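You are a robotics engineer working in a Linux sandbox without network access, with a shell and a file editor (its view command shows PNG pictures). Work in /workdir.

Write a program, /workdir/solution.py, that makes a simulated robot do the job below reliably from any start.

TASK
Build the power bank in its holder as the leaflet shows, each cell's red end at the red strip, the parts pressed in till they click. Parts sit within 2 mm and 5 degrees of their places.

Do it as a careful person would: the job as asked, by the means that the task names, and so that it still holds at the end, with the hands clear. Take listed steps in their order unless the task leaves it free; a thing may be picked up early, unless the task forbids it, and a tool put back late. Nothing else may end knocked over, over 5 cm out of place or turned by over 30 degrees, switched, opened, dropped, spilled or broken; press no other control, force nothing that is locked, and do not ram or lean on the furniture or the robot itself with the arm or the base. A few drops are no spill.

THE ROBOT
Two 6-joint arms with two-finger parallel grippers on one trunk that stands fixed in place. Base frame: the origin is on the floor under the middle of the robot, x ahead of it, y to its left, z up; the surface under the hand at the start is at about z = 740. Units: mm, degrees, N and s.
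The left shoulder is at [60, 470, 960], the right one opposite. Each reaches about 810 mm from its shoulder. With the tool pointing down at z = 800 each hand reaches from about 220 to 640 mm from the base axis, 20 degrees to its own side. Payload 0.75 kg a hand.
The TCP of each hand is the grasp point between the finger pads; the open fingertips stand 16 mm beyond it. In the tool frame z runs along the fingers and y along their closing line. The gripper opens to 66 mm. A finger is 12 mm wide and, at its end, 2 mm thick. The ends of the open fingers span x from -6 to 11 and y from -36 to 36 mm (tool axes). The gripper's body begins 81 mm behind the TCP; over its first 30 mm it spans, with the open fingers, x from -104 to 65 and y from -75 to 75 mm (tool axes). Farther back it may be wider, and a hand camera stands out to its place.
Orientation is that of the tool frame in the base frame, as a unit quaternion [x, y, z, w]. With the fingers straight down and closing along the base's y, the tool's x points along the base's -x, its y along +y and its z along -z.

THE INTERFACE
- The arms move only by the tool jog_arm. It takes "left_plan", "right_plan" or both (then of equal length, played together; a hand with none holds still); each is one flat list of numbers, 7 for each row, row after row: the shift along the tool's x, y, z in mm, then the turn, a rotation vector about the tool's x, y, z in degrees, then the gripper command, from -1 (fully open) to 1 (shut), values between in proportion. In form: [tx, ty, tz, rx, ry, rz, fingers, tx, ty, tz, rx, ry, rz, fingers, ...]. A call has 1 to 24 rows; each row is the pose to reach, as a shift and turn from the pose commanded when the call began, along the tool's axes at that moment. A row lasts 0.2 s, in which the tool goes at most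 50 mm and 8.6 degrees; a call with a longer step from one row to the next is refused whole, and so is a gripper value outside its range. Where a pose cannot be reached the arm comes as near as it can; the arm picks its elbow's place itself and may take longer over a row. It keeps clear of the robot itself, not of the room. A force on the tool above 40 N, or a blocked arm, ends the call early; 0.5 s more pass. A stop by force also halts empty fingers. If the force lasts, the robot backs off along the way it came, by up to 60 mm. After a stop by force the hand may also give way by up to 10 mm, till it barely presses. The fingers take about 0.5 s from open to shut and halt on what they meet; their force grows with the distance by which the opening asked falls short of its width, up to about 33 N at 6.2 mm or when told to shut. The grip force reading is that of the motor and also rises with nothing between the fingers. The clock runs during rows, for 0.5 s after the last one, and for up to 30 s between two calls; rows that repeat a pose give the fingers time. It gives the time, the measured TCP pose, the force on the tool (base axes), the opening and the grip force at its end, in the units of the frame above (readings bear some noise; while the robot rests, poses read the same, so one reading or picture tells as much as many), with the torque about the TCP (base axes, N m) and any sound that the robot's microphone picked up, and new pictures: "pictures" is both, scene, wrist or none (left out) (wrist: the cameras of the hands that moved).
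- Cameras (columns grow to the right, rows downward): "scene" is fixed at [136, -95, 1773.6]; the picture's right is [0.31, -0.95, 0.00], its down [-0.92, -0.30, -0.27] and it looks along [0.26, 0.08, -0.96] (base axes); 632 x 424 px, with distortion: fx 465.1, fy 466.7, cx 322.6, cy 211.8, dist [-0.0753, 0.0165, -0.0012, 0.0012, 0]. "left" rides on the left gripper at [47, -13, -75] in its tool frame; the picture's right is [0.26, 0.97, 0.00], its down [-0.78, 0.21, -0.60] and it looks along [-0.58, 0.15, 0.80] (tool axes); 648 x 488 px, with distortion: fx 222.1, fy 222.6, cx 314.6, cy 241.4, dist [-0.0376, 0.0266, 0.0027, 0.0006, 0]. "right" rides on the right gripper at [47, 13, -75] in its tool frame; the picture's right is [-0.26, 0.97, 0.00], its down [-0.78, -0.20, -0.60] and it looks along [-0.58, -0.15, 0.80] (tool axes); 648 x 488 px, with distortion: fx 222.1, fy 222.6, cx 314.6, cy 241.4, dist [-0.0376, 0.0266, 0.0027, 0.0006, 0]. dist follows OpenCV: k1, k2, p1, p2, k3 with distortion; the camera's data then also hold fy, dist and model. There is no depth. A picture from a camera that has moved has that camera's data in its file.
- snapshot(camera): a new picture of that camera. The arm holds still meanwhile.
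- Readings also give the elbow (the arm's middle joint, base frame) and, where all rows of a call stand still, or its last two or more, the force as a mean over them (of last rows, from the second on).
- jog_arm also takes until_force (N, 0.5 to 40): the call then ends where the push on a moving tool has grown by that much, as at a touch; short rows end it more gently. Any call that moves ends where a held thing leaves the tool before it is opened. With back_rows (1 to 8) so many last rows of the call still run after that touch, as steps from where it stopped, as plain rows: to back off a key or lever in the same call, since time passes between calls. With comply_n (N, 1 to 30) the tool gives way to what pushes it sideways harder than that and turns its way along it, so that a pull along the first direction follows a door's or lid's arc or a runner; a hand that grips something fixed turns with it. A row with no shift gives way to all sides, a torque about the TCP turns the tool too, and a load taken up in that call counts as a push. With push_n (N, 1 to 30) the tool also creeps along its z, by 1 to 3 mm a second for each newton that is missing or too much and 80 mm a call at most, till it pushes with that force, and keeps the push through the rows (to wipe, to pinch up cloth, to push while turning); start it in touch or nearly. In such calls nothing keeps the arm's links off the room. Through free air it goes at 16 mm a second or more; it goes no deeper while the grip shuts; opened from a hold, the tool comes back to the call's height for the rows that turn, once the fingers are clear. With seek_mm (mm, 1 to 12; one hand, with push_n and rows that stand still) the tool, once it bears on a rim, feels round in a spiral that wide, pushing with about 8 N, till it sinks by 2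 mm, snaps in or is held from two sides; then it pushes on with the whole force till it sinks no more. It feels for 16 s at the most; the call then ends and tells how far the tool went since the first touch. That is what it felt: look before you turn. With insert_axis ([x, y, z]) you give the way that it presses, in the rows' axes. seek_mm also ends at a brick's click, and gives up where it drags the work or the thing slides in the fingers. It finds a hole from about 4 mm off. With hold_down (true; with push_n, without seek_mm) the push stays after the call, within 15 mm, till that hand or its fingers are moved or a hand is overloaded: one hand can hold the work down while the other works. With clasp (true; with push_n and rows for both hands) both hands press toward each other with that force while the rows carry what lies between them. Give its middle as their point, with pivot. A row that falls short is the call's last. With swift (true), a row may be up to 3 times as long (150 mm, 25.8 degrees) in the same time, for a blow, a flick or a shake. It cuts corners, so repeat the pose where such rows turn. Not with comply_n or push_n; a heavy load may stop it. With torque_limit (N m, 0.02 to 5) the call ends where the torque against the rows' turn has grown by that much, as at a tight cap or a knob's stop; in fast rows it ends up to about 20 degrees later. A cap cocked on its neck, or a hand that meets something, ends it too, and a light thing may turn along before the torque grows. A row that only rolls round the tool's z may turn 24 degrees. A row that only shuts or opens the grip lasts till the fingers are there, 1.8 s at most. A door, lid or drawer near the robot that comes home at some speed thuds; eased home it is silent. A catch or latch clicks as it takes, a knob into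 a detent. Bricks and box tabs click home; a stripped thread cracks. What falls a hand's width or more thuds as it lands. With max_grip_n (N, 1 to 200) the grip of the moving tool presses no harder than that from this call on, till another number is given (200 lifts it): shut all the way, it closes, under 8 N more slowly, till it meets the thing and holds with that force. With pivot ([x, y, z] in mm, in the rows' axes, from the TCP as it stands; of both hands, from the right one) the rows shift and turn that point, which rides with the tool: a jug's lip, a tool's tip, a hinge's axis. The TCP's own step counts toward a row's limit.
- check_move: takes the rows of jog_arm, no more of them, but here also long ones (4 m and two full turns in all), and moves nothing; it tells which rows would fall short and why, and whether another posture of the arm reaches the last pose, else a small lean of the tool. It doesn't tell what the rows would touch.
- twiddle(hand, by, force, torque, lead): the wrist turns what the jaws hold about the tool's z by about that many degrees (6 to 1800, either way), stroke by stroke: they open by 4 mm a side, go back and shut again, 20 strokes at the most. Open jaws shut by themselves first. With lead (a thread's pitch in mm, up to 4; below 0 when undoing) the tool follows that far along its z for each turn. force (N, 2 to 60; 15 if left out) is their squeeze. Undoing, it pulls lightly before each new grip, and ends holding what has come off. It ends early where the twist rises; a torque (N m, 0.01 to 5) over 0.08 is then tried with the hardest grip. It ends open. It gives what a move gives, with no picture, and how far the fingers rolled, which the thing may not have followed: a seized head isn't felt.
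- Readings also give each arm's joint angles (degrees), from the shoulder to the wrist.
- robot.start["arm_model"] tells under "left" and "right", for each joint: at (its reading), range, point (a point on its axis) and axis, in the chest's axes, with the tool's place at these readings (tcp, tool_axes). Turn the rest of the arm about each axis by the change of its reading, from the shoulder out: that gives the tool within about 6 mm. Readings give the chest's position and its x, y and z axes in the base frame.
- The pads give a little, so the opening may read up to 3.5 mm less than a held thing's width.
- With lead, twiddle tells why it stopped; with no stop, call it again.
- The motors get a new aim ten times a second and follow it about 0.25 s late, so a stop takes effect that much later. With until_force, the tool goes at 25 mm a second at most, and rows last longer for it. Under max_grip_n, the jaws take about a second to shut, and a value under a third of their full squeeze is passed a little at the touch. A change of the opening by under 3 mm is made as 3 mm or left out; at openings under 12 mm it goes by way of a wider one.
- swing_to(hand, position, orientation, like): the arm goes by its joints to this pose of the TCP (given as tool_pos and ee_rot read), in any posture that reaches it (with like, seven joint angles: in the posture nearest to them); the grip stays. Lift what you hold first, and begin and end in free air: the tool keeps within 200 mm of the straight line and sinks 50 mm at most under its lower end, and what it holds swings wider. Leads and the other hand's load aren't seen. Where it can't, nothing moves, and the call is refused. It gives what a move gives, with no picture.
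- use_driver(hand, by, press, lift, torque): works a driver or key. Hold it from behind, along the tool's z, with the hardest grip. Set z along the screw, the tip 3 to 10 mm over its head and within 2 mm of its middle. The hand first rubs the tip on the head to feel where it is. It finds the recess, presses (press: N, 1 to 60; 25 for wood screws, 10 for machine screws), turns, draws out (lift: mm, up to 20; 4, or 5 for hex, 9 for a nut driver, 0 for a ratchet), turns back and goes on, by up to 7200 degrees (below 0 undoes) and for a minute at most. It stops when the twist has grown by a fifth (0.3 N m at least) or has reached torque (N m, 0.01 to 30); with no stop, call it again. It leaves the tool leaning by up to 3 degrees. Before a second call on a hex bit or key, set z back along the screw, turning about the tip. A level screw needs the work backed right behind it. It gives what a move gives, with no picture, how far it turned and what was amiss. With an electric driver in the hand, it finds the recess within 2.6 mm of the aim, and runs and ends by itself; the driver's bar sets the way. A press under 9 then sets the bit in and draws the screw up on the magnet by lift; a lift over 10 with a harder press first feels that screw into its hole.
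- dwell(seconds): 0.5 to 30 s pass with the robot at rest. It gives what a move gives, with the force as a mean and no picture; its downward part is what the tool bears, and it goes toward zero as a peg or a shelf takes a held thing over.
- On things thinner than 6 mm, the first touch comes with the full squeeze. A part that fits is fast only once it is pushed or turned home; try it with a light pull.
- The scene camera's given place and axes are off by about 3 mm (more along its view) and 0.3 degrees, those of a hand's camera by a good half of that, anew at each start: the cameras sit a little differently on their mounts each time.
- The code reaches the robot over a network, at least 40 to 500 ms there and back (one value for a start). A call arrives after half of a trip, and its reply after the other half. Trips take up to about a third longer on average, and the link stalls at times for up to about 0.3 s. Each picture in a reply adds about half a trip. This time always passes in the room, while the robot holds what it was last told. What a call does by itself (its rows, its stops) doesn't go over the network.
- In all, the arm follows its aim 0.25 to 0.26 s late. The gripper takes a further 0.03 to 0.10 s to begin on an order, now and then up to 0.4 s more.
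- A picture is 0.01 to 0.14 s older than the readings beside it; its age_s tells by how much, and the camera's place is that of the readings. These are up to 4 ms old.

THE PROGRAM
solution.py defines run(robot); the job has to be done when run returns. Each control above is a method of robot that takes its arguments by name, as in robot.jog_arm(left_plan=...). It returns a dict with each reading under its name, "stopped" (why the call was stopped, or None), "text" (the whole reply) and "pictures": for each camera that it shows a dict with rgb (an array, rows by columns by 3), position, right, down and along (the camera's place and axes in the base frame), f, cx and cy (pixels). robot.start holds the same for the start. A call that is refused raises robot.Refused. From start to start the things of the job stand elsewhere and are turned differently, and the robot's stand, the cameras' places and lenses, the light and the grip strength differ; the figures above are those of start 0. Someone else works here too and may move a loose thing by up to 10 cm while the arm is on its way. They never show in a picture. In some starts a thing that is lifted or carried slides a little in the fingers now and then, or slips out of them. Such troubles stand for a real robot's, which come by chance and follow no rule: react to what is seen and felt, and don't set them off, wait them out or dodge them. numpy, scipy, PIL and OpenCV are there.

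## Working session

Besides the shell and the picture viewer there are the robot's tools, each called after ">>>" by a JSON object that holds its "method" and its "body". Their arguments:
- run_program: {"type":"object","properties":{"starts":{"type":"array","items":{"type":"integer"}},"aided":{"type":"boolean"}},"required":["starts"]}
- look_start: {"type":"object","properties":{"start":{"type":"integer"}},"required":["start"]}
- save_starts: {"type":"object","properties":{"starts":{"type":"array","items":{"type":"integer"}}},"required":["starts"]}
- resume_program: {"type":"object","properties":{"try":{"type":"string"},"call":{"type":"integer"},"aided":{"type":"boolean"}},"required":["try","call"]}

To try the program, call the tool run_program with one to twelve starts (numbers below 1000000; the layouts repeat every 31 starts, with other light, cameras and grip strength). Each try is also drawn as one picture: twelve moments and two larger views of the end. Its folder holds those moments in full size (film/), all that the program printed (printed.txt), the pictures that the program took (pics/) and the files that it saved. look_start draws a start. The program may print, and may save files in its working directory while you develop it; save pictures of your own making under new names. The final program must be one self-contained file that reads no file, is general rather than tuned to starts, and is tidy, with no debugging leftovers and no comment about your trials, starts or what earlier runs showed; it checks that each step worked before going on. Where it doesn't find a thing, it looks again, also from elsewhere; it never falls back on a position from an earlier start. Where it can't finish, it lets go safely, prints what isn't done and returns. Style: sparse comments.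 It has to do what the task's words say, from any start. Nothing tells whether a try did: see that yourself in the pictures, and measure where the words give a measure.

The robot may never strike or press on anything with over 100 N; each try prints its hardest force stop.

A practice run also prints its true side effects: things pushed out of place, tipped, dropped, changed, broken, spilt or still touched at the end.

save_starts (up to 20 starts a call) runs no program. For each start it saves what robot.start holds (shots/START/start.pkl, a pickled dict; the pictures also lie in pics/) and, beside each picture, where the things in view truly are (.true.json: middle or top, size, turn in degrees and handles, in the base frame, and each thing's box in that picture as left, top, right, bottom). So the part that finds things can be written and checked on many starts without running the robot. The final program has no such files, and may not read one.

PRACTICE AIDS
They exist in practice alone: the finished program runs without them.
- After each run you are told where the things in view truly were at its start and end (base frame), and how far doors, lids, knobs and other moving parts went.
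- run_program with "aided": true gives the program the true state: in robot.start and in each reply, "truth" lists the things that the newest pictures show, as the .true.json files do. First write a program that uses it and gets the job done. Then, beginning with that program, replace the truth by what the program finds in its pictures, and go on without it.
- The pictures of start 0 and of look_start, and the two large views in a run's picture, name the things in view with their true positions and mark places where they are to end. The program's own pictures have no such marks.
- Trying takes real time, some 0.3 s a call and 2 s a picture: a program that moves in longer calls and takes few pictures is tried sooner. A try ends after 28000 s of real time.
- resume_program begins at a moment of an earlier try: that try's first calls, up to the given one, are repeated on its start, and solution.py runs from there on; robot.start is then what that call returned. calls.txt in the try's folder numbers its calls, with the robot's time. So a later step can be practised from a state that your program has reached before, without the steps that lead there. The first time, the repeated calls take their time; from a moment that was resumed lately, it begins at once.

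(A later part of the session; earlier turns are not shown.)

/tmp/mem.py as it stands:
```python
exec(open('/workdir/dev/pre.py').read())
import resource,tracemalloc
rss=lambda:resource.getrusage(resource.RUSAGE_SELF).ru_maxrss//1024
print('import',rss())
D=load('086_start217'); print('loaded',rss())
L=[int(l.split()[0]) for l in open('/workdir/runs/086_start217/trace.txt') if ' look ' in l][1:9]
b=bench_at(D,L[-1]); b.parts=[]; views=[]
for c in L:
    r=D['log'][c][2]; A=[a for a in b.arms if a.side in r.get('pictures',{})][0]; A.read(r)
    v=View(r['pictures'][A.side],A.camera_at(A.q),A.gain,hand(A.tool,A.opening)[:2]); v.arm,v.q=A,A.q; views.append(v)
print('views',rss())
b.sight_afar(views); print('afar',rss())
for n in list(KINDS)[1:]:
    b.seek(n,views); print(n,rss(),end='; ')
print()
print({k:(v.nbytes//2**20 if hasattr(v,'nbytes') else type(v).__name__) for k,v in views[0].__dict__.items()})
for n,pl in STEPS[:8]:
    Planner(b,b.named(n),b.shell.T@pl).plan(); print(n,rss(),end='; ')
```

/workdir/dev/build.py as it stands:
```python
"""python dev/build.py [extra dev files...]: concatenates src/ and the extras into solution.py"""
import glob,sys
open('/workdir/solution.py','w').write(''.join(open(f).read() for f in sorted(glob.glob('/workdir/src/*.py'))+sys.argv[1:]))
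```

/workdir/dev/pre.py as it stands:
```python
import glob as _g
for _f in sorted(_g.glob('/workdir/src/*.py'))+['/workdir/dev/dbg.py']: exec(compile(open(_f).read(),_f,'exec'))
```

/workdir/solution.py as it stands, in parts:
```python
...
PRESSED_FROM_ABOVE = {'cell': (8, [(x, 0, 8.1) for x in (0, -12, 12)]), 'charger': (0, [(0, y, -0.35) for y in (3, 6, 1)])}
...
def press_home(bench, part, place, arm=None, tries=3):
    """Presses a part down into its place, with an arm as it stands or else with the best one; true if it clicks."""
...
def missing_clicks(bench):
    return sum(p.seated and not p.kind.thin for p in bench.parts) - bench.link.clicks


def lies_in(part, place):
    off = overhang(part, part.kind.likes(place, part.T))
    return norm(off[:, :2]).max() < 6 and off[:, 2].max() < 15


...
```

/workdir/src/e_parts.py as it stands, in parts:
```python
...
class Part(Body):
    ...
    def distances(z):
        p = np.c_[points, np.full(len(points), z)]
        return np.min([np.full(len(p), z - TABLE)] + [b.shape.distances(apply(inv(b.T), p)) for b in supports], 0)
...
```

```bash
cd /workdir && cat src/c_vision.py
```

```text
# ---------------------------------------------------------------- fitting shapes to pictures

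GAMMA = 2.2
CHROMA = np.array([[.58, .58, .58], [1.4, -1.4, 0], [.8, .8, -1.6]], np.float32)


def tones(rgb):
    """Lightness and the two parts of the hue, of which shade changes only the first."""
    return np.log(np.asarray(rgb, np.float32) + 8) @ (CHROMA.T / np.float32([1.74, 1.98, 1.96]))


def white_balance(rgb, gain):
    """The gains that give the mat its known colour, or the former ones where too little of it shows."""
    p = rgb[::4, ::4].reshape(-1, 3) * gain + 5
    mat = (p[:, 1] > 1.28 * p[:, 0]) & (np.abs(np.log(p[:, 2] / p[:, 1])) < 0.22) & (p[:, 1] > 50)
    return gain * MAT / (np.median(p[mat], 0) - 5) if mat.mean() > 0.08 else gain


class View:
    def __init__(self, picture, T=None, gain=np.ones(3), fingers=()):
        u, _, v = np.linalg.svd(np.c_[picture['right'], picture['down'], picture['along']])
        self.T = pose(picture['position'], u @ v) if T is None else T
        self.f = np.array([picture['f'], picture.get('fy', picture['f'])])
        self.centre = np.array([picture['cx'], picture['cy']])
        self.dist = np.array(picture.get('dist', np.zeros(5)), float)
        self.gain = white_balance(picture['rgb'], gain)
        self.light = cv2.GaussianBlur(np.float32(picture['rgb'] * self.gain + 1) ** GAMMA, (0, 0), 0.6)
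        self.rgb = self.light ** (1 / GAMMA)
        self.size = np.array(self.rgb.shape[1::-1])
        self.fingers, self.maps = list(fingers), {}
        self.depths = self.arm = self.q = None

    def tones(self):
        return np.moveaxis(tones(self.rgb), 2, 0)

    def likeness(self, colour):
        """How much each pixel looks like a colour, from 0 to 1."""
        if colour not in self.maps:
            (light, a, b), (own_light, own_a, own_b) = self.tones, tones(colour)
            vivid, own_vivid = np.hypot(a, b), np.hypot(own_a, own_b)
            grey = np.exp(-0.5 * (vivid / 0.16) ** 2)
            if colour == MIRROR:
                like = 1 - np.maximum(self.likeness(YELLOW), self.likeness(MINT))
            elif colour == INK:
                like = np.clip((own_light + 1.07 - light) * 2.5, 0, 1)
            elif colour == WHITE:
                pale, reach = self.likeness(PALE), (int(60 * self.f[0] / (self.T[2, 3] - TABLE)) + 3,) * 2
                lighter, warmer = (tone - (cv2.blur(pale * tone, reach) + 0.1 * usual) / (cv2.blur(pale, reach) + 0.1)
                                   for tone, usual in zip((light, b), tones(PALE)[::2]))
                bare = cv2.resize(cv2.erode(np.uint8(self.depths > 1e4), np.ones((3, 3))), tuple(self.size))
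                against_pale = 9 * np.maximum(lighter, 0) + 14 * warmer * (1 - self.likeness(INK)) - 0.25
                like = grey * np.clip(np.where(bare, (light - own_light + 1) * 1.5, against_pale), 0, 1)
            elif own_vivid < 0.2:
                like = grey * np.exp(-0.5 * ((light - own_light) / 0.4) ** 2)
            else:
                off = np.arctan2(b * own_a - a * own_b, a * own_a + b * own_b)
                like = np.exp(-0.5 * (off / max(0.21, 0.11 / own_vivid)) ** 2) * np.clip(vivid / own_vivid * 3 - 0.6, 0, 1)
            self.maps[colour] = like.astype(np.float32)
        return self.maps[colour]

    def rays(self, pixels):
        K = np.array([[self.f[0], 0, self.centre[0]], [0, self.f[1], self.centre[1]], [0, 0, 1]])
        return cv2.undistortPoints(np.asarray(pixels, float).reshape(-1, 1, 2), K, self.dist)[:, 0]

    def cover(self, bodies):
        """Makes a coarse picture of how far off the fingers and the given bodies are."""
        grid = np.stack(np.meshgrid(*(np.arange(2, n, 4) for n in self.size)), -1)
        self.depths = self.cast(bodies + self.fingers, self.rays(grid))[0].reshape(grid.shape[:2])
        self.maps.pop(WHITE, None)

    def pixels(self, n):
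        x, y = n[..., 0], n[..., 1]
        r = np.minimum(x * x + y * y, 9)
        k1, k2, p1, p2, k3, fx, fy, cx, cy = np.r_[self.dist, self.f, self.centre].tolist()
        g = 1 + r * (k1 + r * (k2 + r * k3)) + 2 * p1 * y + 2 * p2 * x
        return np.stack([(x * g + p2 * r) * fx + cx, (y * g + p1 * r) * fy + cy], -1)

    def project(self, points):
        c = apply(inv(self.T), points)
        return self.pixels(c[..., :2] / np.maximum(c[..., 2:], 1e-3))

    def inside(self, pixels, margin=3):
        x, y, (width, height) = pixels[..., 0], pixels[..., 1], self.size.tolist()
        return (x > margin) & (x < width - 1 - margin) & (y > margin) & (y < height - 1 - margin)

    def on_level(self, pixels, z):
        n = self.rays(pixels)
        d = np.c_[n, np.ones(len(n))] @ self.T[:3, :3].T
        return self.T[:3, 3] + d * ((z - self.T[2, 3]) / np.minimum(d[:, 2], -1e-6))[:, None]

    def cast(self, bodies, n):
        """Depth, body, solid and expected colour along rays given in normalised picture coordinates."""
        depth, hit = np.full(len(n), 1e5), np.full((len(n), 2), -1)
        colour = np.tile(np.multiply(MAT, 0.85), (len(n), 1))
        x, y = n.T.copy()
        for b, body in enumerate(bodies):
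            shape, M = body.shape, inv(body.T) @ self.T
            c = apply(inv(M), shape.points)
            p = c[:, :2] / np.maximum(c[:, 2:], 1e-3)
            low, high = np.minimum.reduceat(p, shape.first), np.maximum.reduceat(p, shape.first)
            near = np.flatnonzero(((n >= low.min(0)) & (n <= high.max(0))).all(1))
            if not len(near) or c[:, 2].max() < 1:
                continue
            rays, xs, ys = np.c_[n[near], np.ones(len(near))] @ M[:3, :3].T, x[near], y[near]
            for k, solid in enumerate(shape.solids):
                i = np.flatnonzero((xs >= low[k, 0]) & (xs <= high[k, 0]) & (ys >= low[k, 1]) & (ys <= high[k, 1]))
                if not len(i):
                    continue
                slope = rays[i] @ solid.normals.T + 1e-12
                t = -(solid.normals @ M[:3, 3] + solid.offsets) / slope
                entry = np.where(slope < 0, t, -1e9)
                face, t0 = entry.argmax(1), entry.max(1)
                ok = (t0 > 0) & (t0 < np.where(slope > 0, t, 1e9).min(1)) & (t0 < depth[near[i]])
                i = near[i[ok]]
                depth[i], hit[i] = t0[ok], (b, k)
                colour[i] = np.outer(0.7 + 0.3 * np.clip(solid.normals[face[ok]] @ body.T[2, :3], -0.5, 1), solid.colour)
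        return depth, hit, colour

    def edge_points(self, bodies, limit):
        """Visible points on the edges of the fitted bodies."""
        found = []
        for b, body in enumerate(bodies):
            if not body.fitted:
                continue
            s, M = body.shape, inv(self.T) @ body.T
            eye = inv(M)[:3, 3] - s.a
            f1, f2 = (eye * s.n1).sum(1) > 0, (eye * s.n2).sum(1) > 0
            A, B = apply(M, s.a), apply(M, s.b)
            e = np.flatnonzero(((f1 != f2) | (f1 & s.sharp)) & (A[:, 2] > 12) & (B[:, 2] > 12))
            pa, pb = A[e, :2] / A[e, 2:], B[e, :2] / B[e, 2:]
            keep = self.inside(self.pixels((pa + pb) / 2), -10)
            e, along = e[keep], (pb - pa)[keep]
            total = np.r_[0, np.cumsum(norm(along) * self.f[0])]
            step = max(1.5, total[-1] / limit)
            at = np.arange(step / 2, total[-1], step)
            i = np.searchsorted(total, at) - 1
            u, e = (at - total[i]) / (total[i + 1] - total[i]), e[i]
            found.append(np.c_[A[e] + (B[e] - A[e]) * u[:, None], unit(along[i])[:, ::-1] * (-1, 1),
                               np.full(len(e), b), s.owner[e], e, u, np.full(len(e), step)])
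        found = np.vstack(found)
        c, normal, own = found[:, :3], found[:, 3:5], found[:, 5:7]
        n = c[:, :2] / c[:, 2:]
        rays = n + np.array([-0.3, 0.3, -2.5, 2.5])[:, None, None] * normal / self.f[0]
        depth, hit, colour = (a.reshape(4, len(n), *a.shape[1:]) for a in self.cast(bodies, rays.reshape(-1, 2)))
        hidden = ((depth < c[:, 2] - 2.5) & (hit[..., 0] != own[:, 0])).any(0)
        step = (colour[1] - colour[0]) @ CHROMA.T
        keep = self.inside(self.pixels(n)) & (hit[:2] == own).all(2).any(0) & ~hidden & (norm(step) > 14)
        return dict(c=c[keep], n=n[keep], normal=normal[keep], step=step[keep], body=own[keep, 0].astype(int),
                    edge=found[keep, 7].astype(int), u=found[keep, 8], length=found[keep, 9])

    def crossings(self, e, reach):
        """For each edge point, the likeliest places of its colour step along the normal, and their quality."""
        pitch = 0.5 if reach < 10 else 1.0
        k = np.arange(-reach - 2 * pitch, reach + 2.5 * pitch, pitch)
        tangent = e['normal'][:, None, ::-1] * (-1, 1)
        profile = 0
        for side in (-0.8, 0.8):
            at = self.pixels(e['n'][:, None] + (k[:, None] * e['normal'][:, None] + side * tangent) / self.f[0])
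            profile = profile + cv2.remap(self.light if reach < 5 else self.rgb, at.astype(np.float32), None, cv2.INTER_CUBIC,
                                          borderMode=cv2.BORDER_REPLICATE) / 2
        if reach < 5:  # blur spreads light, so only there does an edge keep its place
            profile = profile * np.maximum(profile.mean(1, keepdims=True), 1) ** (1 / GAMMA - 1) / GAMMA
        profile = profile @ CHROMA.T
        trust = np.ones_like(e['step'])
        trust[:, 0] = 1 / np.hypot(1, norm(e['step'][:, 1:]) / 35)  # where the hue changes, lightness tells little
        step, slope = e['step'] * trust, (profile[:, 2:] - profile[:, :-2]) / (2 * pitch) * trust[:, None]
        g = (slope * unit(step)[:, None]).sum(2)
        left, mid, right = g[:, :-2], g[:, 1:-1], g[:, 2:]
        cosine = mid / (norm(slope[:, 1:-1]) + 1)
        strength = np.maximum(mid, 0) / (0.06 * norm(step)[:, None] + 1.5)
        quality = np.where((mid >= left) & (mid > right), np.maximum(cosine, 0) ** 4 * strength ** 2 / (1 + strength ** 2), 0)
        place = k[2:-2] + pitch * 0.5 * (left - right) / np.minimum(left - 2 * mid + right, -1e-6)
        best = np.argsort(-quality, axis=1)[:, :2 if reach < 5 else 4]
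        return np.clip(np.take_along_axis(place, best, 1), -99, 99), np.take_along_axis(quality, best, 1)


def freedom(movers, about, shifts, turns):
    """How far views or bodies may move together: one standard deviation along and round each vector."""
    shifts, turns = (np.eye(3) * v if np.ndim(v) < 2 else np.reshape(v, (-1, 3)) for v in (shifts, turns))
    rows = [np.r_[v, 0, 0, 0] for v in shifts if norm(v)]
    rows += [np.r_[np.cross(about, w), w] for w in np.radians(turns) if norm(w)]
    return movers, np.array(rows).T


def settle(J, place, quality, weight, theta, delta, widths):
    """Robust least squares for each row of delta, with the matches weighted anew at each width."""
    outer = (J[:, :, None] * J[:, None]).reshape(len(J), -1)
    for width in widths:
        w = quality * np.exp(-0.5 * ((place - (delta @ J.T)[..., None]) / width) ** 2)
        total = w.sum(2)
        gain = weight / (total + 0.15) / max(width, 0.8) ** 2
        H = ((gain * total) @ outer).reshape(len(delta), len(theta), -1) + np.eye(len(theta))
        delta = np.linalg.solve(H, ((gain * (w * place).sum(2)) @ J - theta)[..., None])[..., 0]
    score = np.log1p(total / 0.15) @ weight - 0.5 * ((theta + delta) ** 2).sum(1)
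    best = score.argmax()
    return delta[best], H[best], score[best]


class Fit:
    """Moves views and bodies within their freedoms till the bodies' edges lie on those in the pictures."""

    def __init__(self, scenes, freedoms, reaches=(16, 6, 3), limit=700):
        count = sum(basis.shape[1] for _, basis in freedoms) + 1  # the last lets small things look larger or smaller
        self.maps, column = {}, 0
        for movers, basis in freedoms:
            for mover in movers:
                self.maps.setdefault(mover, np.zeros((6, count)))[:, column:column + basis.shape[1]] = basis
            column += basis.shape[1]
        start = {mover: mover.T for mover in self.maps}
        self.theta, self.H, self.score = np.zeros(count), np.eye(count), 0
        for body in (b for _, bodies in scenes for b in bodies):
            body.support = body.seen = 0
        for reach in reaches:
            self.matches = [m for view, bodies in scenes if (m := self.match(view, bodies, reach, limit))]
            if not self.matches:
                return
            J, place, quality, weight = (np.concatenate([m[key] for m in self.matches])
                                         for key in ('J', 'place', 'quality', 'weight'))
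            if reach > 8:
                i = np.arange(0, len(J), len(J) // 350 + 1)
                data = J[i], place[i], quality[i], weight[i] * len(J) / len(i), self.theta
                delta, _, _ = settle(*data, self.guesses(*data, reach), np.linspace(reach / 5, 1.2, 7))
            else:
                delta, self.H, self.score = settle(J, place, quality, weight, self.theta, np.zeros((1, count)),
                                                   np.linspace(reach / 3, reach / 5, 5))
            self.theta = np.r_[(self.theta + delta)[:-1], 0]
            for mover, M in self.maps.items():
                mover.T = screw(M @ self.theta) @ start[mover]
        for m in self.matches:
            m['miss'] = m['place'] - (m['J'] @ delta)[:, None]
            m['good'] = (m['quality'] * (np.abs(m['miss']) < 1.2)).max(1) > 0.25
            for b, body in enumerate(m['bodies']):
                body.seen += m['length'][m['body'] == b].sum()
                body.support += m['length'][(m['body'] == b) & m['good']].sum()

    def match(self, view, bodies, reach, limit):
        bodies = bodies + view.fingers
        e = view.edge_points(bodies, limit)
        if not len(e['c']):
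            return None
        e['place'], e['quality'] = view.crossings(e, reach)
        pull = np.c_[e['normal'], -(e['normal'] * e['n']).sum(1)] * view.f[0] / e['c'][:, 2:] @ view.T[:3, :3].T
        points = apply(view.T, e['c'])
        rate = np.c_[pull, np.cross(points, pull)]
        still = np.zeros((6, len(self.theta)))
        e['J'] = np.zeros((len(rate), len(self.theta)))
        for b, body in enumerate(bodies):
            i = e['body'] == b
            e['J'][i] = rate[i] @ (self.maps.get(body, still) - self.maps.get(view, still))
            e['J'][i, -1] = 0.03 * ((points[i] - body.middle) * pull[i]).sum(1) * (body.shape.radius < 20)
        e['weight'] = np.minimum(e['length'], 6) / 4 * np.minimum(norm(e['step']) / 70, 1)
        return dict(e, view=view, bodies=bodies, pull=pull)

    @staticmethod
    def guesses(J, place, quality, weight, theta, reach):
        draws = np.random.default_rng(0).normal(size=(2500, len(theta))) * np.linspace(0, 1.3, 2500)[:, None] ** 0.3
        k = np.arange(-reach - 6, reach + 7)
        table = (quality[:, None] * np.exp(-0.5 * ((place[:, None] - k[:, None]) / (reach / 6)) ** 2)).sum(2)
        bins = np.clip(np.rint(draws @ J.T).astype(int) - k[0], 0, len(k) - 1)
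        score = np.log1p(table / 0.15)[np.arange(len(J)), bins] @ weight - 0.5 * ((theta + draws) ** 2).sum(1)
        return draws[np.r_[0, np.argsort(-score)[:24]]]

    def doubt(self, mover, point, other=None):
        """Covariance of the shift at a point and of the turn in degrees, of one mover against another."""
        M = self.maps.get(mover, 0) - self.maps.get(other, 0)
        M = np.r_[M[:3] + np.cross(M[3:].T, point).T, np.degrees(M[3:])]
        return M @ np.linalg.solve(self.H, M.T)


def share(body):
    """The part of a body's visible edges that the last fit found."""
    return body.support / (body.seen + 10)


class Marks:
    """Points on a shape with their colours, and points round its outline that should not have its main colour."""

    def __init__(self, shape, main, count, margin):
        rng, rows = np.random.default_rng(0), []
        self.colours = list(dict.fromkeys([main] + [s.colour for s in shape.solids]))
        corners = [s.points[s.hull.simplices] for s in shape.solids]
        areas = [norm(np.cross(c[:, 1] - c[:, 0], c[:, 2] - c[:, 0])) for c in corners]
        density = 6000 / sum(a.sum() for a in areas)
        for s, c, area in zip(shape.solids, corners, areas):
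            i = rng.choice(len(c), int(area.sum() * density), p=area / area.sum())
            points, normals = (rng.dirichlet(np.ones(3), len(i))[..., None] * c[i]).sum(1), s.hull.equations[i, :3]
            outside = shape.distances(points + 0.03 * normals) > 0
            rows.append(np.c_[points, normals, np.full(len(i), self.colours.index(s.colour))][outside])
        rows = rng.permutation(np.vstack(rows))
        shares = np.bincount(rows[:, 6].astype(int)) ** 0.6
        rows = np.vstack([rows[rows[:, 6] == k][:int(count * part / shares.sum() + 0.5)] for k, part in enumerate(shares)])
        self.normals, self.colour = rows[:, 3:6], rows[:, 6].astype(int)
        half, ring = (shape.high - shape.low) / 2, []
        for (k, along), a, b in itertools.product(enumerate(np.eye(3)), SIDES, SIDES):
            n1, n2, n = a * np.roll(along, 1), b * np.roll(along, 2), int(count / 10 * half[k] ** 0.5 / (half ** 0.5).sum() + 0.8)
            ring += [np.r_[shape.middle + (n1 + n2) * (half + margin) + along * half * u, n1, n2]
                     for u in np.linspace(-1, 1, 2 * n + 1)[1::2]]
        self.ring, self.points = np.array(ring), np.vstack([rows[:, :3], np.array(ring)[:, :3]])

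    def agreement(self, poses, views):
        """How well each pose agrees with the views' colours, up to 1, and how much of the shape they show."""
        count = len(self.normals)
        group = np.eye(3)[np.r_[self.colour > 0, np.full(len(self.ring), 2)]]
        colour, hits, shown = np.r_[self.colour, np.zeros(len(self.ring), int)], *np.zeros((2, len(poses), 3))
        for view in views:
            like = np.array([view.likeness(c) for c in self.colours])
            M = (inv(view.T) @ poses).astype(np.float32)
            near = np.flatnonzero((M[:, 2, 3] > 15) & (np.abs(M[:, :2, 3]) < 1.7 * M[:, 2:3, 3]).all(1))
            for i in np.array_split(near, len(near) // 500 + 1):
                c = np.float32(self.points) @ M[i, :3, :3].swapaxes(1, 2) + M[i, None, :3, 3]
                at = view.pixels(c[..., :2] / np.maximum(c[..., 2:], 1))
                x, y = (np.clip(at[..., k] + 0.5, 0, int(view.size[k]) - 3).astype(int) for k in range(2))
                free = view.inside(at) & (c[..., 2] < view.depths[y // 4, x // 4] + group @ (4, 4, 25))
                eye = -(M[i, None, :3, 3] @ M[i, :3, :3])[:, 0]
                facing = np.maximum(eye @ self.normals.T - (self.points[:count] * self.normals).sum(1) - 0.22 * norm(eye)[:, None], 0)
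                outline = (eye @ self.ring[:, 3:6].T > 0) != (eye @ self.ring[:, 6:].T > 0)
                weight = np.hstack([w / (w.sum(1, keepdims=True) + 1e-6) for w in (facing, outline)])
                weight = weight * free * view.f[0] / norm(eye)[:, None]
                hits[i] += (weight * like[colour, y, x]) @ group
                shown[i] += weight @ group
        main, other, around = ((hits + (0, 0.014, 0.05)) / (shown + (0.12, 0.02, 0.1))).T
        return main * (0.6 + 0.5 * other) - around, shown[:, :2].sum(1)
```

```bash
cd /workdir && cat src/e_parts.py
```

```text
# ---------------------------------------------------------------- the parts: their places and the ways to hold them

def grasps(close, width, tips, tilts, rise=5, cost=0.0, along=-Z):
    """Tool poses in a part's frame that pinch along an axis, tilted about it, with their widths and costs."""
    found = []
    for tip, tilt, flip in itertools.product(np.reshape(tips, (-1, 3)), tilts, SIDES):
        z = turn(close * tilt) @ along
        R = np.c_[np.cross(close * flip, z), close * flip, z]
        found.append((pose(tip - along * rise * abs(np.sin(np.radians(tilt))) - R @ TIP, R), width, cost + abs(tip[0]) / 60))
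    return found


def small_grasps(close, width, height):
    tilts = [0, 12, 24, 36, 42, 48, 54, 66, 78, 90, 102, 114, 126, 138, 156, 180]
    return [g for sign in SIDES for tilt in tilts[sign < 0:]
            for g in grasps(close, width, Z * height + turn(close * sign * tilt) @ Z * 1.2 * (tilt > 20), [sign * tilt], 0)]


def end_grasps(length, tilts, cost=1):
    """Grips from end to end, good only for fetching a part that lies."""
    return [g for tilt in tilts for g in grasps(Z, length, Z * length / 2 - turn(Z * tilt) @ X, [tilt], 0, cost, X)]


TILTS = np.arange(-48, 49, 8)
UPRIGHT, ON_FACE, ON_SIDE, UPSIDE_DOWN = (pose(rotation=turn(v)) for v in (0 * X, 90 * X, 90 * Y, 180 * X))
LEANING = [pose(rotation=turn(Y * angle)) for angle in (-30, -15, 15, 30)]
STRIP_GRIPS = -56, -44, -30, -15, 0, 15, 30, 44, 56
HALF_TURN = [UPRIGHT, flat(0, 0, 0, 180)]


class Kind:
    """A sort of thing: how it looks and may lie, the turns that leave it the same, and the ways to hold it."""

    def __init__(self, name, colour, lies=(UPRIGHT,), symmetries=(UPRIGHT,), grips=(), rests=(), drop=1, entry=1.7, count=1, turn=180):
        self.name, self.shape, self.entry, self.count, self.turn = name, SHAPES[name], entry, count, turn
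        self.step = np.clip(np.sort(self.shape.high - self.shape.low)[1] / 4, 3, 14)
        self.marks, self.sketch = Marks(self.shape, colour, 140, 1.5 + self.step / 3), Marks(self.shape, colour, 30, 1.5 + self.step)
        self.lies, self.symmetries, self.rests, self.drop = np.array(lies), np.array(symmetries), rests, drop
        self.grips, self.widths, self.costs = (np.array([g[k] for g in grips]) for k in range(3))
        self.axis, self.thin = {'cell': X, 'button': Z}.get(name), bool(self.shape.high[1] < 2)
        self.nose, self.small, self.room = 8 * (name == 'cell'), bool(self.shape.radius < 20), 6.5 if name == 'charger' else 9

    def likes(self, T, other):
        """The pose that looks the same as T and is turned least from another."""
        options = T @ self.symmetries
        if self.axis is not None:
            options = [S @ pose(rotation=turn(self.axis * twist_about(inv(S) @ other, self.axis))) for S in options]
        return min(options, key=lambda S: gap(S, other)[1])


def twist_about(T, axis):
    q = Rotation.from_matrix(T[:3, :3]).as_quat()
    return wrap(2 * np.degrees(np.arctan2(q[:3] @ axis, q[3])))


def plate(name, colour, thickness, places):
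    """A plate is held by its faces, and by its edges only to pick it up where it lies flat."""
    grips = grasps(Y, thickness, [(x, 0, 10.5) for x in places], TILTS)
    grips += grasps(Z, 17, [(x, 0.9 - thickness / 2, 8.5) for x in places if abs(x) < 35], TILTS, 5, 0, -Y)
    return Kind(name, colour, (UPRIGHT, ON_FACE, inv(ON_FACE)), HALF_TURN, grips, drop=3, entry=9, turn=90)


KINDS = {kind.name: kind for kind in (
    Kind('holder', AMBER, turn=30), Kind('short tray', PALE, turn=60), Kind('long tray', PALE, turn=45), Kind('lid', STEEL),
    Kind('cell', MINT, symmetries=[pose(rotation=turn(X * a)) for a in (0, -10, 10, -20, 20, -30, 30)],
         grips=grasps(Y, 18, [(x, 0, -3) for x in (-24, -12, 0, 12, 24)], TILTS, 4), rests=[UPRIGHT], drop=10, entry=16, count=6),
    Kind('charger', GREEN, rests=[UPRIGHT],
         grips=grasps(X, 12.35, (10.9, -7.5, 4.8), TILTS) + grasps(Y, 29.6, [(x, 0, 1) for x in (-10, 10)], TILTS, 5, 8)),
    plate('red strip', RED, 2, STRIP_GRIPS), plate('white strip', WHITE, 2, STRIP_GRIPS),
    plate('guard', BLUE, 3, (-23, -12, 0, 12, 23)),
    Kind('torch', YELLOW, (UPRIGHT, ON_SIDE, ON_FACE, UPSIDE_DOWN), HALF_TURN,
         small_grasps(X, 10, 7) + small_grasps(Y, 12, 7) + end_grasps(14, range(0, 180, 12), 8), (UPRIGHT, ON_SIDE, ON_FACE)),
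    Kind('button', ORANGE, (UPRIGHT, ON_FACE),
         [flat(0, 0, 0, yaw) @ end for yaw in range(0, 360, 15) for end in (UPRIGHT, shifted(UPSIDE_DOWN, 17 * Z))],
         small_grasps(X, 9, 8.5) + end_grasps(17, [0]), (UPRIGHT, ON_FACE, UPSIDE_DOWN)),
    Kind('gauge', WHITE, (UPRIGHT, ON_FACE, ON_SIDE, UPSIDE_DOWN), HALF_TURN,
         small_grasps(X, 26, 8) + small_grasps(Y, 11, 8) + end_grasps(16, range(6, 180, 12)), (UPRIGHT, ON_FACE)))}
LEVELS = {SHAPES['long tray']: [6], SHAPES['short tray']: [6, 15], SHAPES['lid']: [13], SHAPES['shell']: [FLOOR, 26]}
RACKS = {'charger': ('short tray', flat(45, -47.5, 15, -4)), 'guard': ('short tray', flat(73.5, 35.7, 6, 90)),
         'red strip': ('long tray', flat(118, 0, 6, 90)), 'white strip': ('long tray', flat(72, 0, 6, 90))}
TRAYS = SHAPES['long tray'], SHAPES['short tray']
BOARD = flat(0, POCKET, FLOOR + 0.5, 0)
STEPS = [('charger', BOARD),
         *((name, BOARD @ flat(*SOCKETS[name][:2], 2.5, 0)) for name in ('torch', 'gauge', 'button')),
         ('guard', flat(0, SLOT, FLOOR, 0)),
         ('red strip', flat(34.1, 20.7, FLOOR, 90)),
         ('white strip', flat(-34.1, 20.7, FLOOR, 90)),
         *(('cell', flat(0, y, FLOOR + 9, 0)) for y in BAYS[::-1]),
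         ('lid', flat(0, 0, 25.9, 0))]


class Part(Body):
    def __init__(self, name, T):
        super().__init__(SHAPES[name], T)
        self.name, self.kind, self.symmetries = name, KINDS[name], KINDS[name].symmetries
        self.seated, self.propped, self.score, self.failures = False, False, 0, 0

    @property
    def foot(self):
        return apply(self.T, self.shape.points)[:, 2].min()

    @property
    def prone(self):
        return self.kind.thin and abs(self.T[2, 1]) > 0.99


def resting(shape, T, level):
    """The pose raised or lowered till the shape stands on a level."""
    return shifted(T, Z * (level - apply(T, shape.points)[:, 2].min()))


def levelled(part):
    """The pose of a part set square on the face that it nearly lies on."""
    axis = max(part.T[:3, :3].T if part.kind.axis is None else [part.T[:3, :3] @ part.kind.axis], key=lambda v: abs(v[2]))
    square = Z * np.sign(axis[2]) if abs(axis[2]) > 0.55 else axis * (1, 1, 0)
    return turned(part.T, unit(np.cross(axis, square)) * angle_between(axis, square), part.middle)


# ---------------------------------------------------------------- finding things in pictures

def borne(points, supports, level):
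    """Which of the points have something right under them at a level, and room above."""
    def distances(z):
        p = np.c_[points, np.full(len(points), z)]
        return np.min([np.full(len(p), z - TABLE)] + [b.shape.distances(apply(inv(b.T), p)) for b in supports], 0)
    return (distances(level) < 3) & (distances(level + 3) > -2)


def levels_of(supports):
    return {TABLE} | {round(b.T[2, 3] + h) for b in supports for h in LEVELS.get(b.shape, [])}


def lowered(part, view, level):
    """The part's pose moved along the line of sight till it stands on a level."""
    ray = part.middle - view.T[:3, 3]
    return shifted(part.T, ray / ray[2] * (level - part.foot))


def candidates(kind, lies, views, supports, region, limit):
    """Rough poses at which a thing's colours agree with the views, the best first."""
    shape, marks, step, poses = kind.shape, kind.marks, kind.step, []
    yaws = np.linspace(-180, 180, int(np.clip(6 * shape.radius / step, 12, 60)), endpoint=False)
    turns = np.array([flat(0, 0, 0, yaw) for yaw in yaws if abs(yaw) <= kind.turn])
    pixels = [np.argwhere(v.likeness(marks.colours[0])[::2, ::2] > 0.5)[:, ::-1] * 2 for v in views]
    levels = levels_of([] if shape in TRAYS else supports)
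    for lie, level, stand in itertools.product(lies, levels, (0, 20) if kind.name == 'lid' else (0,)):
        T = resting(shape, lie, level + stand)
        middle = apply(T, shape.middle)
        seeds = np.vstack([np.zeros((0, 3))] + [v.on_level(p, middle[2]) for v, p in zip(views, pixels) if len(p)])
        seeds = np.rint(seeds[region(seeds), :2] / step).astype(int)
        votes = np.zeros((512, 512), np.float32)
        np.add.at(votes, tuple(seeds.T + 200), 1)
        votes = cv2.blur(votes, (9, 9) if kind.name == 'holder' else (3, 3))
        seeds = np.argwhere(votes > 0.15)
        seeds = (seeds[np.argsort(-votes[tuple(seeds.T)])] - 200) * step
        seeds = seeds[borne(seeds, supports, level)][:1500]
        found = np.tile(turns @ shifted(T, -middle * (1, 1, 0)), (len(seeds), 1, 1, 1))
        found[..., :2, 3] += seeds[:, None]
        poses.append(found.reshape(-1, 4, 4))
    poses, rng = np.concatenate(poses), np.random.default_rng(0)
    for body, u in itertools.product(supports, (-0.7, 0, 0.7)):
        spine = apply(inv(body.T), apply(poses, shape.middle + X * u * shape.high[0]))
        near = np.flatnonzero(((spine > body.shape.low - 5) & (spine < body.shape.high + 5)).all(1))
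        poses = np.delete(poses, near[body.shape.distances(spine[near]) < min(shape.high - shape.middle) - 5], 0)
    for pattern in (kind.sketch, marks):
        poses = poses[np.argsort(-pattern.agreement(poses, views)[0])[:1500]]
    poses = distinct(kind, poses, 3 * limit + 6)
    for size in (0.7, 0.5, 0.35, 0.2) if len(poses) else ():
        steps = rng.normal(size=(50, 4)) * size * (step, step, 2.5, yaws[1] - yaws[0]) * (np.arange(50) > 0)[:, None]
        slides = rng.normal(size=50) * size * shape.high[0] / 7 * (np.arange(50) % 2)
        tried = np.array([[shifted(turned(T, Z * s[3], apply(T, shape.middle)), s[:3] + T[:3, 0] * (1, 1, 0) * slide)
                           for s, slide in zip(steps, slides)] for T in poses])
        score = marks.agreement(tried.reshape(-1, 4, 4), views)[0].reshape(len(poses), -1)
        poses = tried[np.arange(len(poses)), score.argmax(1)][np.argsort(-score.max(1))]
    return distinct(kind, poses, limit)


def distinct(kind, poses, limit):
    """The first of the poses that differ from one another."""
    kept = []
    while len(poses) and len(kept) < limit:
        kept.append(poses[0])
        near = norm(apply(poses, kind.shape.middle) - apply(poses[0], kind.shape.middle)) < max(6, kind.shape.radius / 3)
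        same = (poses[0] @ kind.symmetries)[:, None, :3, :3]
        alike = (poses[:, :3, :3] * same).sum((2, 3)).max(0) > 1 + 2 * np.cos(np.radians(30))
        poses = poses[~(near & alike)]
    return np.array(kept)


def refine(part, views, others, size=3.0, reaches=(10, 5, 3), gripping=False):
    """Fits a lying thing in several views, as the last of them sees it, and gives it a score."""
    lean = size / 2 if gripping else 2 * size if part.shape.radius < 70 else min(size / 4, 0.8)
    if part.kind.small or part.prone:  # its lean cannot be told well enough from pictures
        part.T, lean = part.T if part.propped else levelled(part), 0
    shifts, axes = (size, size, min(size, 4)), np.diag([lean, lean, min(3 * size, 60 * size / part.shape.radius)])
    if level := part.kind.thin and abs(part.T[2, 0]) < 0.01:  # from the side, a slope is easily taken for a turn
        axes = np.array([lean * part.T[:3, 0], axes[2]])
    if gripping and part.kind.thin and abs(part.T[2, 1]) < 0.9:  # edge-on, little but its heading and its place across can be told
        shifts, axes = part.T[:3, :3].T * [[size / 8], [size], [size / 8]], part.T[None, :3, 2] * size / 2
    if part.kind.axis is not None:
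        along = part.T[:3, :3] @ part.kind.axis
        axes = (axes - np.outer(axes @ along, along)).round(6)
    for body in others:
        body.fitted = False
    part.fitted = True
    seeing = [v for v in views if part.kind.marks.agreement(part.T[None], [v])[1][0] > 0.15]
    starts = [v.T for v in seeing]
    freedoms = [freedom([v], v.T[:3, 3], 0.002 * norm(v.T[:3, 3] - part.middle), 0.1) for v in seeing]
    Fit([(v, [part] + others) for v in seeing], [freedom([part], part.middle, shifts, axes)] + freedoms, reaches, 250)
    weights = (0.3, 0.8) if part.name == 'white strip' else (1, 0.5)  # in shade it has the colour of its tray
    part.score = np.dot(weights, (part.kind.marks.agreement(part.T[None], views)[0][0], share(part)))
    part.score -= 0.1 * (part.kind.thin and not level)
    if seeing:
        part.T = starts[-1] @ inv(seeing[-1].T) @ part.T
    for view, T in zip(seeing, starts):
        view.T = T
    if part.shape in TRAYS:
        part.T = flat(*part.T[:2, 3], TABLE, heading(part.T[:3, 0]))
    if part.kind.thin and part.T[2, 2] > 0.95:  # a slight lean is hard to see, and the fingers take it out
        part.T = turned(part.T, -part.T[:3, 0] * np.degrees(np.arcsin(part.T[2, 1])), apply(part.T, 13 * Z))


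def fit_ends(name, T, view, others, depth):
    """A plate slid lengthwise and along the line of sight till its ends fit, which are too short to count in a general fit."""
    part = Part(name, T)
    part.fitted = True
    slides = [12 * T[:3, 0], depth * unit(part.middle - view.T[:3, 3])]
    Fit([(view, [part] + others)], [freedom([part], part.middle, slides, 0)], (36, 10))
    refine(part, [view], others, 1.5, (5, 3))
    return part


def find_lean(part, views, others):
    """Lets a block lean where it then fits several views clearly better, as when it is propped on an edge."""
    fit, shares = Part(part.name, part.T), []
    fit.fitted = True
    for lean in (0, 0, 12, 12):
        freedoms = [freedom([fit], fit.middle, 2, (lean, lean, 5))] + [freedom([v], v.T[:3, 3], 1.5, 0) for v in views]
        Fit([(v, [fit] + others) for v in views], freedoms, (14, 6, 3), 250)
        shares.append(share(fit))
    if shares[-1] > max(shares[:2]) + 0.06 and gap(levelled(fit), fit.T)[1] > 10:
        part.T, part.propped = resting(fit.shape, fit.T, max(fit.foot, TABLE)), True


def top_shown(part, view):
    """From -1 to 1, how surely a view shows a block's lens or display where the block's pose has it."""
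    top = part.shape.solids[-1]
    points = apply(part.T, top.points.max(0) * [(x, y, 1) for x in (-0.55, 0.55) for y in (-0.3, -0.1, 0.1, 0.3)])
    pixels, facing = view.project(points), unit(view.T[:3, 3] - points.mean(0)) @ part.T[:3, 2]
    x, y = pixels[view.inside(pixels)].round().astype(int).T
    free = view.depths[y // 4, x // 4] > apply(inv(view.T), points)[:, 2].min() - 5
    shown = (2 * view.likeness(top.colour)[y, x] - 1) @ free / len(points) * np.clip(4 * facing - 1, 0, 1)
    return min(shown, max(5 * share(part) - 2, 0))


def search(name, views, others, region, wanted=1, lies=None, hints=()):
    """The likeliest places of a kind of thing, fitted and scored, the best first."""
    kind = KINDS[name]
    for view in views if region or hints else ():
        view.cover(others)
    rough = candidates(kind, kind.lies if lies is None else lies, views, others, region, wanted + 2) if region else []
    found = [Part(name, T) for T in [*hints, *rough] + [T @ pose(rotation=turn(Y)) for T in rough if kind.thin and T[2, 2] > 0.5]]
    for k, part in enumerate(found):
        if kind.shape in TRAYS:
            refine(part, views, others, 15, (36, 12))
        refine(part, views, others)
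        part.score += 0.2 * (k < len(hints))
    found = [p for p in found if p.score > 0.5 + 0.2 * kind.small and share(p) > (0.55 if name == 'white strip' else 0.25)]
    return sorted(found, key=lambda p: -p.score)
```

```bash
cd /workdir && cp -r src /tmp/src_088 && ./e <<'EOF'
sub(C,"""    outer = (J[:, :, None] * J[:, None]).reshape(len(J), -1)
""","")
sub(C,"H = ((gain * total) @ outer).reshape(len(delta), len(theta), -1) + np.eye(len(theta))","H = ((gain * total)[:, None] * J.T) @ J + np.eye(len(theta))")
sub(H,"FORCES = (10, 18, 25, 31, 37)","FORCES = (10, 18, 25, 31, 37, 42)")
sub(J,"""            if not bearer and lies_in(part, goal) and (missing_clicks(bench) < 0 or name == 'cell' and press_home(bench, part, goal)):
""","""            if not bearer and lies_in(part, goal) and (missing_clicks(bench) < 0 or pressed_anew(bench, part, goal)):
""")
sub(J,"""def put_in(bench, name, place):""","""def pressed_anew(bench, part, place):
    return part.name in PRESSED_FROM_ABOVE and press_home(bench, part, place)


def put_in(bench, name, place):""")
EOF
python dev/build.py && time python /tmp/mem.py; grep -n "def lies_in" -A4 solution.py
```

```text
import 98
loaded 118
views 182
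afar 353
short tray 353; long tray 353; lid 353; cell 354; charger 354; red strip 354; white strip 366; guard 368; torch 442; button 648; gauge 648; 
{'T': 0, 'f': 0, 'centre': 0, 'dist': 0, 'gain': 0, 'light': 3, 'rgb': 3, 'size': 0, 'fingers': 'list', 'maps': 'dict', 'depths': 0, 'arm': 'Arm', 'q': 0, 'tones': 3}
charger 648; torch 648; gauge 648; button 648; guard 648; red strip 648; white strip 648; cell 648; 2361:def lies_in(part, place):
2362-    off = overhang(part, part.kind.likes(place, part.T))
2363-    return norm(off[:, :2]).max() < 6 and off[:, 2].max() < 15
2364-
2365-
real	0m31.600s
user	0m40.762s
sys	0m0.933s
```

```bash
cd /workdir && grep -n "def distances" -A8 src/a_geom.py; grep -n "def sight_afar" -A32 src/f_bench.py
```

```text
157:    def distances(self, points):
158-        """How far each point is from the shape, below zero inside."""
159-        return np.maximum.reduceat(points @ self.planes[:, :3].T + self.planes[:, 3], self.first_plane, axis=1).min(1)
160-
161-
162-class Body:
163-    """A shape at a pose. Only fitted bodies give edges to a fit."""
164-
165-    def __init__(self, shape, T, fitted=True):
--
173:    def distances(self, points, far):
174-        s, p = self.shape, apply(inv(self.T), points)
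175-        near, found = ((p > s.low - far) & (p < s.high + far)).all(-1), np.full(p.shape[:-1], float(far))
176-        found[near] = s.distances(p[near])
177-        return found
178-
179-
180-def clearance(these, those, far=6.0):
181-    least = far
215:    def sight_afar(self, views):
216-        """Carries the calibration farther out by way of the trays and the lid."""
217-        for name in ('short tray', 'long tray', 'lid'):
218-            self.seek(name, views)
219-        for part in self.parts:
220-            part.T = flat(*part.T[:3, 3], heading(part.T[:3, 0]))
221-        bodies = self.scene(self.things())
222-        freedoms = [freedom([view] + view.fingers, view.T[:3, 3], 4, 1) for view in views]
223-        for view, free in zip(views, freedoms):
224-            Fit([(view, bodies)], [free], (14, 6))
225-        freedoms += [freedom([p], p.middle, (5, 5, 3 * (p.shape not in TRAYS)), (0, 0, 2)) for p in self.parts]
226-        fit, before = Fit([(view, bodies) for view in views], freedoms, (7, 5, 3), 400), self.holder.T
227-        self.sightings += [self.sighting(fit, view) for view in views]
228-        self.calibrate()
229-        for mover in self.parts + views + [finger for view in views for finger in view.fingers]:
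230-            mover.T = self.holder.T @ inv(before) @ mover.T
231-
232-    def calibrate(self):
233-        """Adjusts the arms' errors and the holder's place to all sightings of the holder."""
234-        count, start = len(ERROR_SIZES), self.holder.T
235-        groups = [[np.array(column) for column in zip(*(s[1:] for s in self.sightings if s[0] is arm))] for arm in self.arms]
236-
237-        def holder_at(x):
238-            return start @ flat(30 * x[-3], 30 * x[-2], 0, 5 * x[-1])
239-
240-        def misses(x):
241-            found = [x]
242-            for k, (arm, group) in enumerate(zip(self.arms, groups)):
243-                if group:
244-                    q, relative, weight = group
245-                    E = arm.camera_at(q, x[k * count:(k + 1) * count] * ERROR_SIZES) @ relative @ inv(holder_at(x))
246-                    miss = np.c_[apply(E, self.holder.middle) - self.holder.middle, turn_of(E)]
247-                    found.append((weight @ miss[..., None]).ravel())
```

```bash
cd /workdir && ./e <<'EOF'
sub(E,"""        poses = np.delete(poses, near[body.shape.distances(spine[near]) < min(shape.high - shape.middle) - 5], 0)
""","""        depths = np.concatenate([body.shape.distances(p) for p in np.array_split(spine[near], len(near) // 10000 + 1)])
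        poses = np.delete(poses, near[depths < min(shape.high - shape.middle) - 5], 0)
""")
EOF
python dev/build.py && time python /tmp/mem.py; ./mk r1 "loud=0,fails=20"; cat dev/r1.py; cat /tmp/chk.py
```

```text
import 98
loaded 119
views 183
afar 341
short tray 341; long tray 341; lid 341; cell 342; charger 351; red strip 351; white strip 368; guard 370; torch 393; button 464; gauge 490; 
{'T': 0, 'f': 0, 'centre': 0, 'dist': 0, 'gain': 0, 'light': 3, 'rgb': 3, 'size': 0, 'fingers': 'list', 'maps': 'dict', 'depths': 0, 'arm': 'Arm', 'q': 0, 'tones': 3}
charger 490; torch 490; gauge 490; button 490; guard 490; red strip 490; white strip 490; cell 490; _run=run
def run(robot):
    robot=Rec(robot); VERB[0]=CFG.get('v',2); LOUD[0]=CFG.get('loud',0)
    try: _run(robot)
    except Exception: crash()
    finally: finish()
exec(open('/workdir/dev/pre.py').read())
for d in sorted(sum([_g.glob('/workdir/runs/'+a) for a in sys.argv[1:]],[])):
    run=d.split('/')[-1]
    if not os.path.exists(d+'/states.pkl'): continue
    D=pickle.load(open(d+'/log.pkl','rb')); last={}
    for i,(n,k,r) in enumerate(D['log']):
        T=r.get('truth') if r.get('pictures') else None
        if not T: continue
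        s=[t for t in T if t['name']=='lower shell']
        if not s: continue
        S=flat(*s[0]['centre'][:2],TABLE,s[0]['yaw']+90)
        for j,(name,place) in enumerate(STEPS):
            c=apply(S@place,SHAPES[name].middle)
            for t in T:
                if NAMES.get(t['name'])==name and norm(c-t['centre'])<9: last[j]=(i,np.array(t['centre'])-c,t['tilt'],t['yaw']-s[0]['yaw'])
    out=[]
    for j,(name,_) in enumerate(STEPS):
        if j not in last: out.append(name[:2]+' ?'); continue
        i,o,t,y=last[j]
        y=0 if name=='button' else wrap(y) if name in('cell','lid','charger') else (y+45)%90-45
        out.append('%s %.1f/%d/%d'%(name[:2],norm(o),t,y))
    print(run[4:],' '.join(out))
real	0m29.580s
user	0m39.114s
sys	0m0.374s
```

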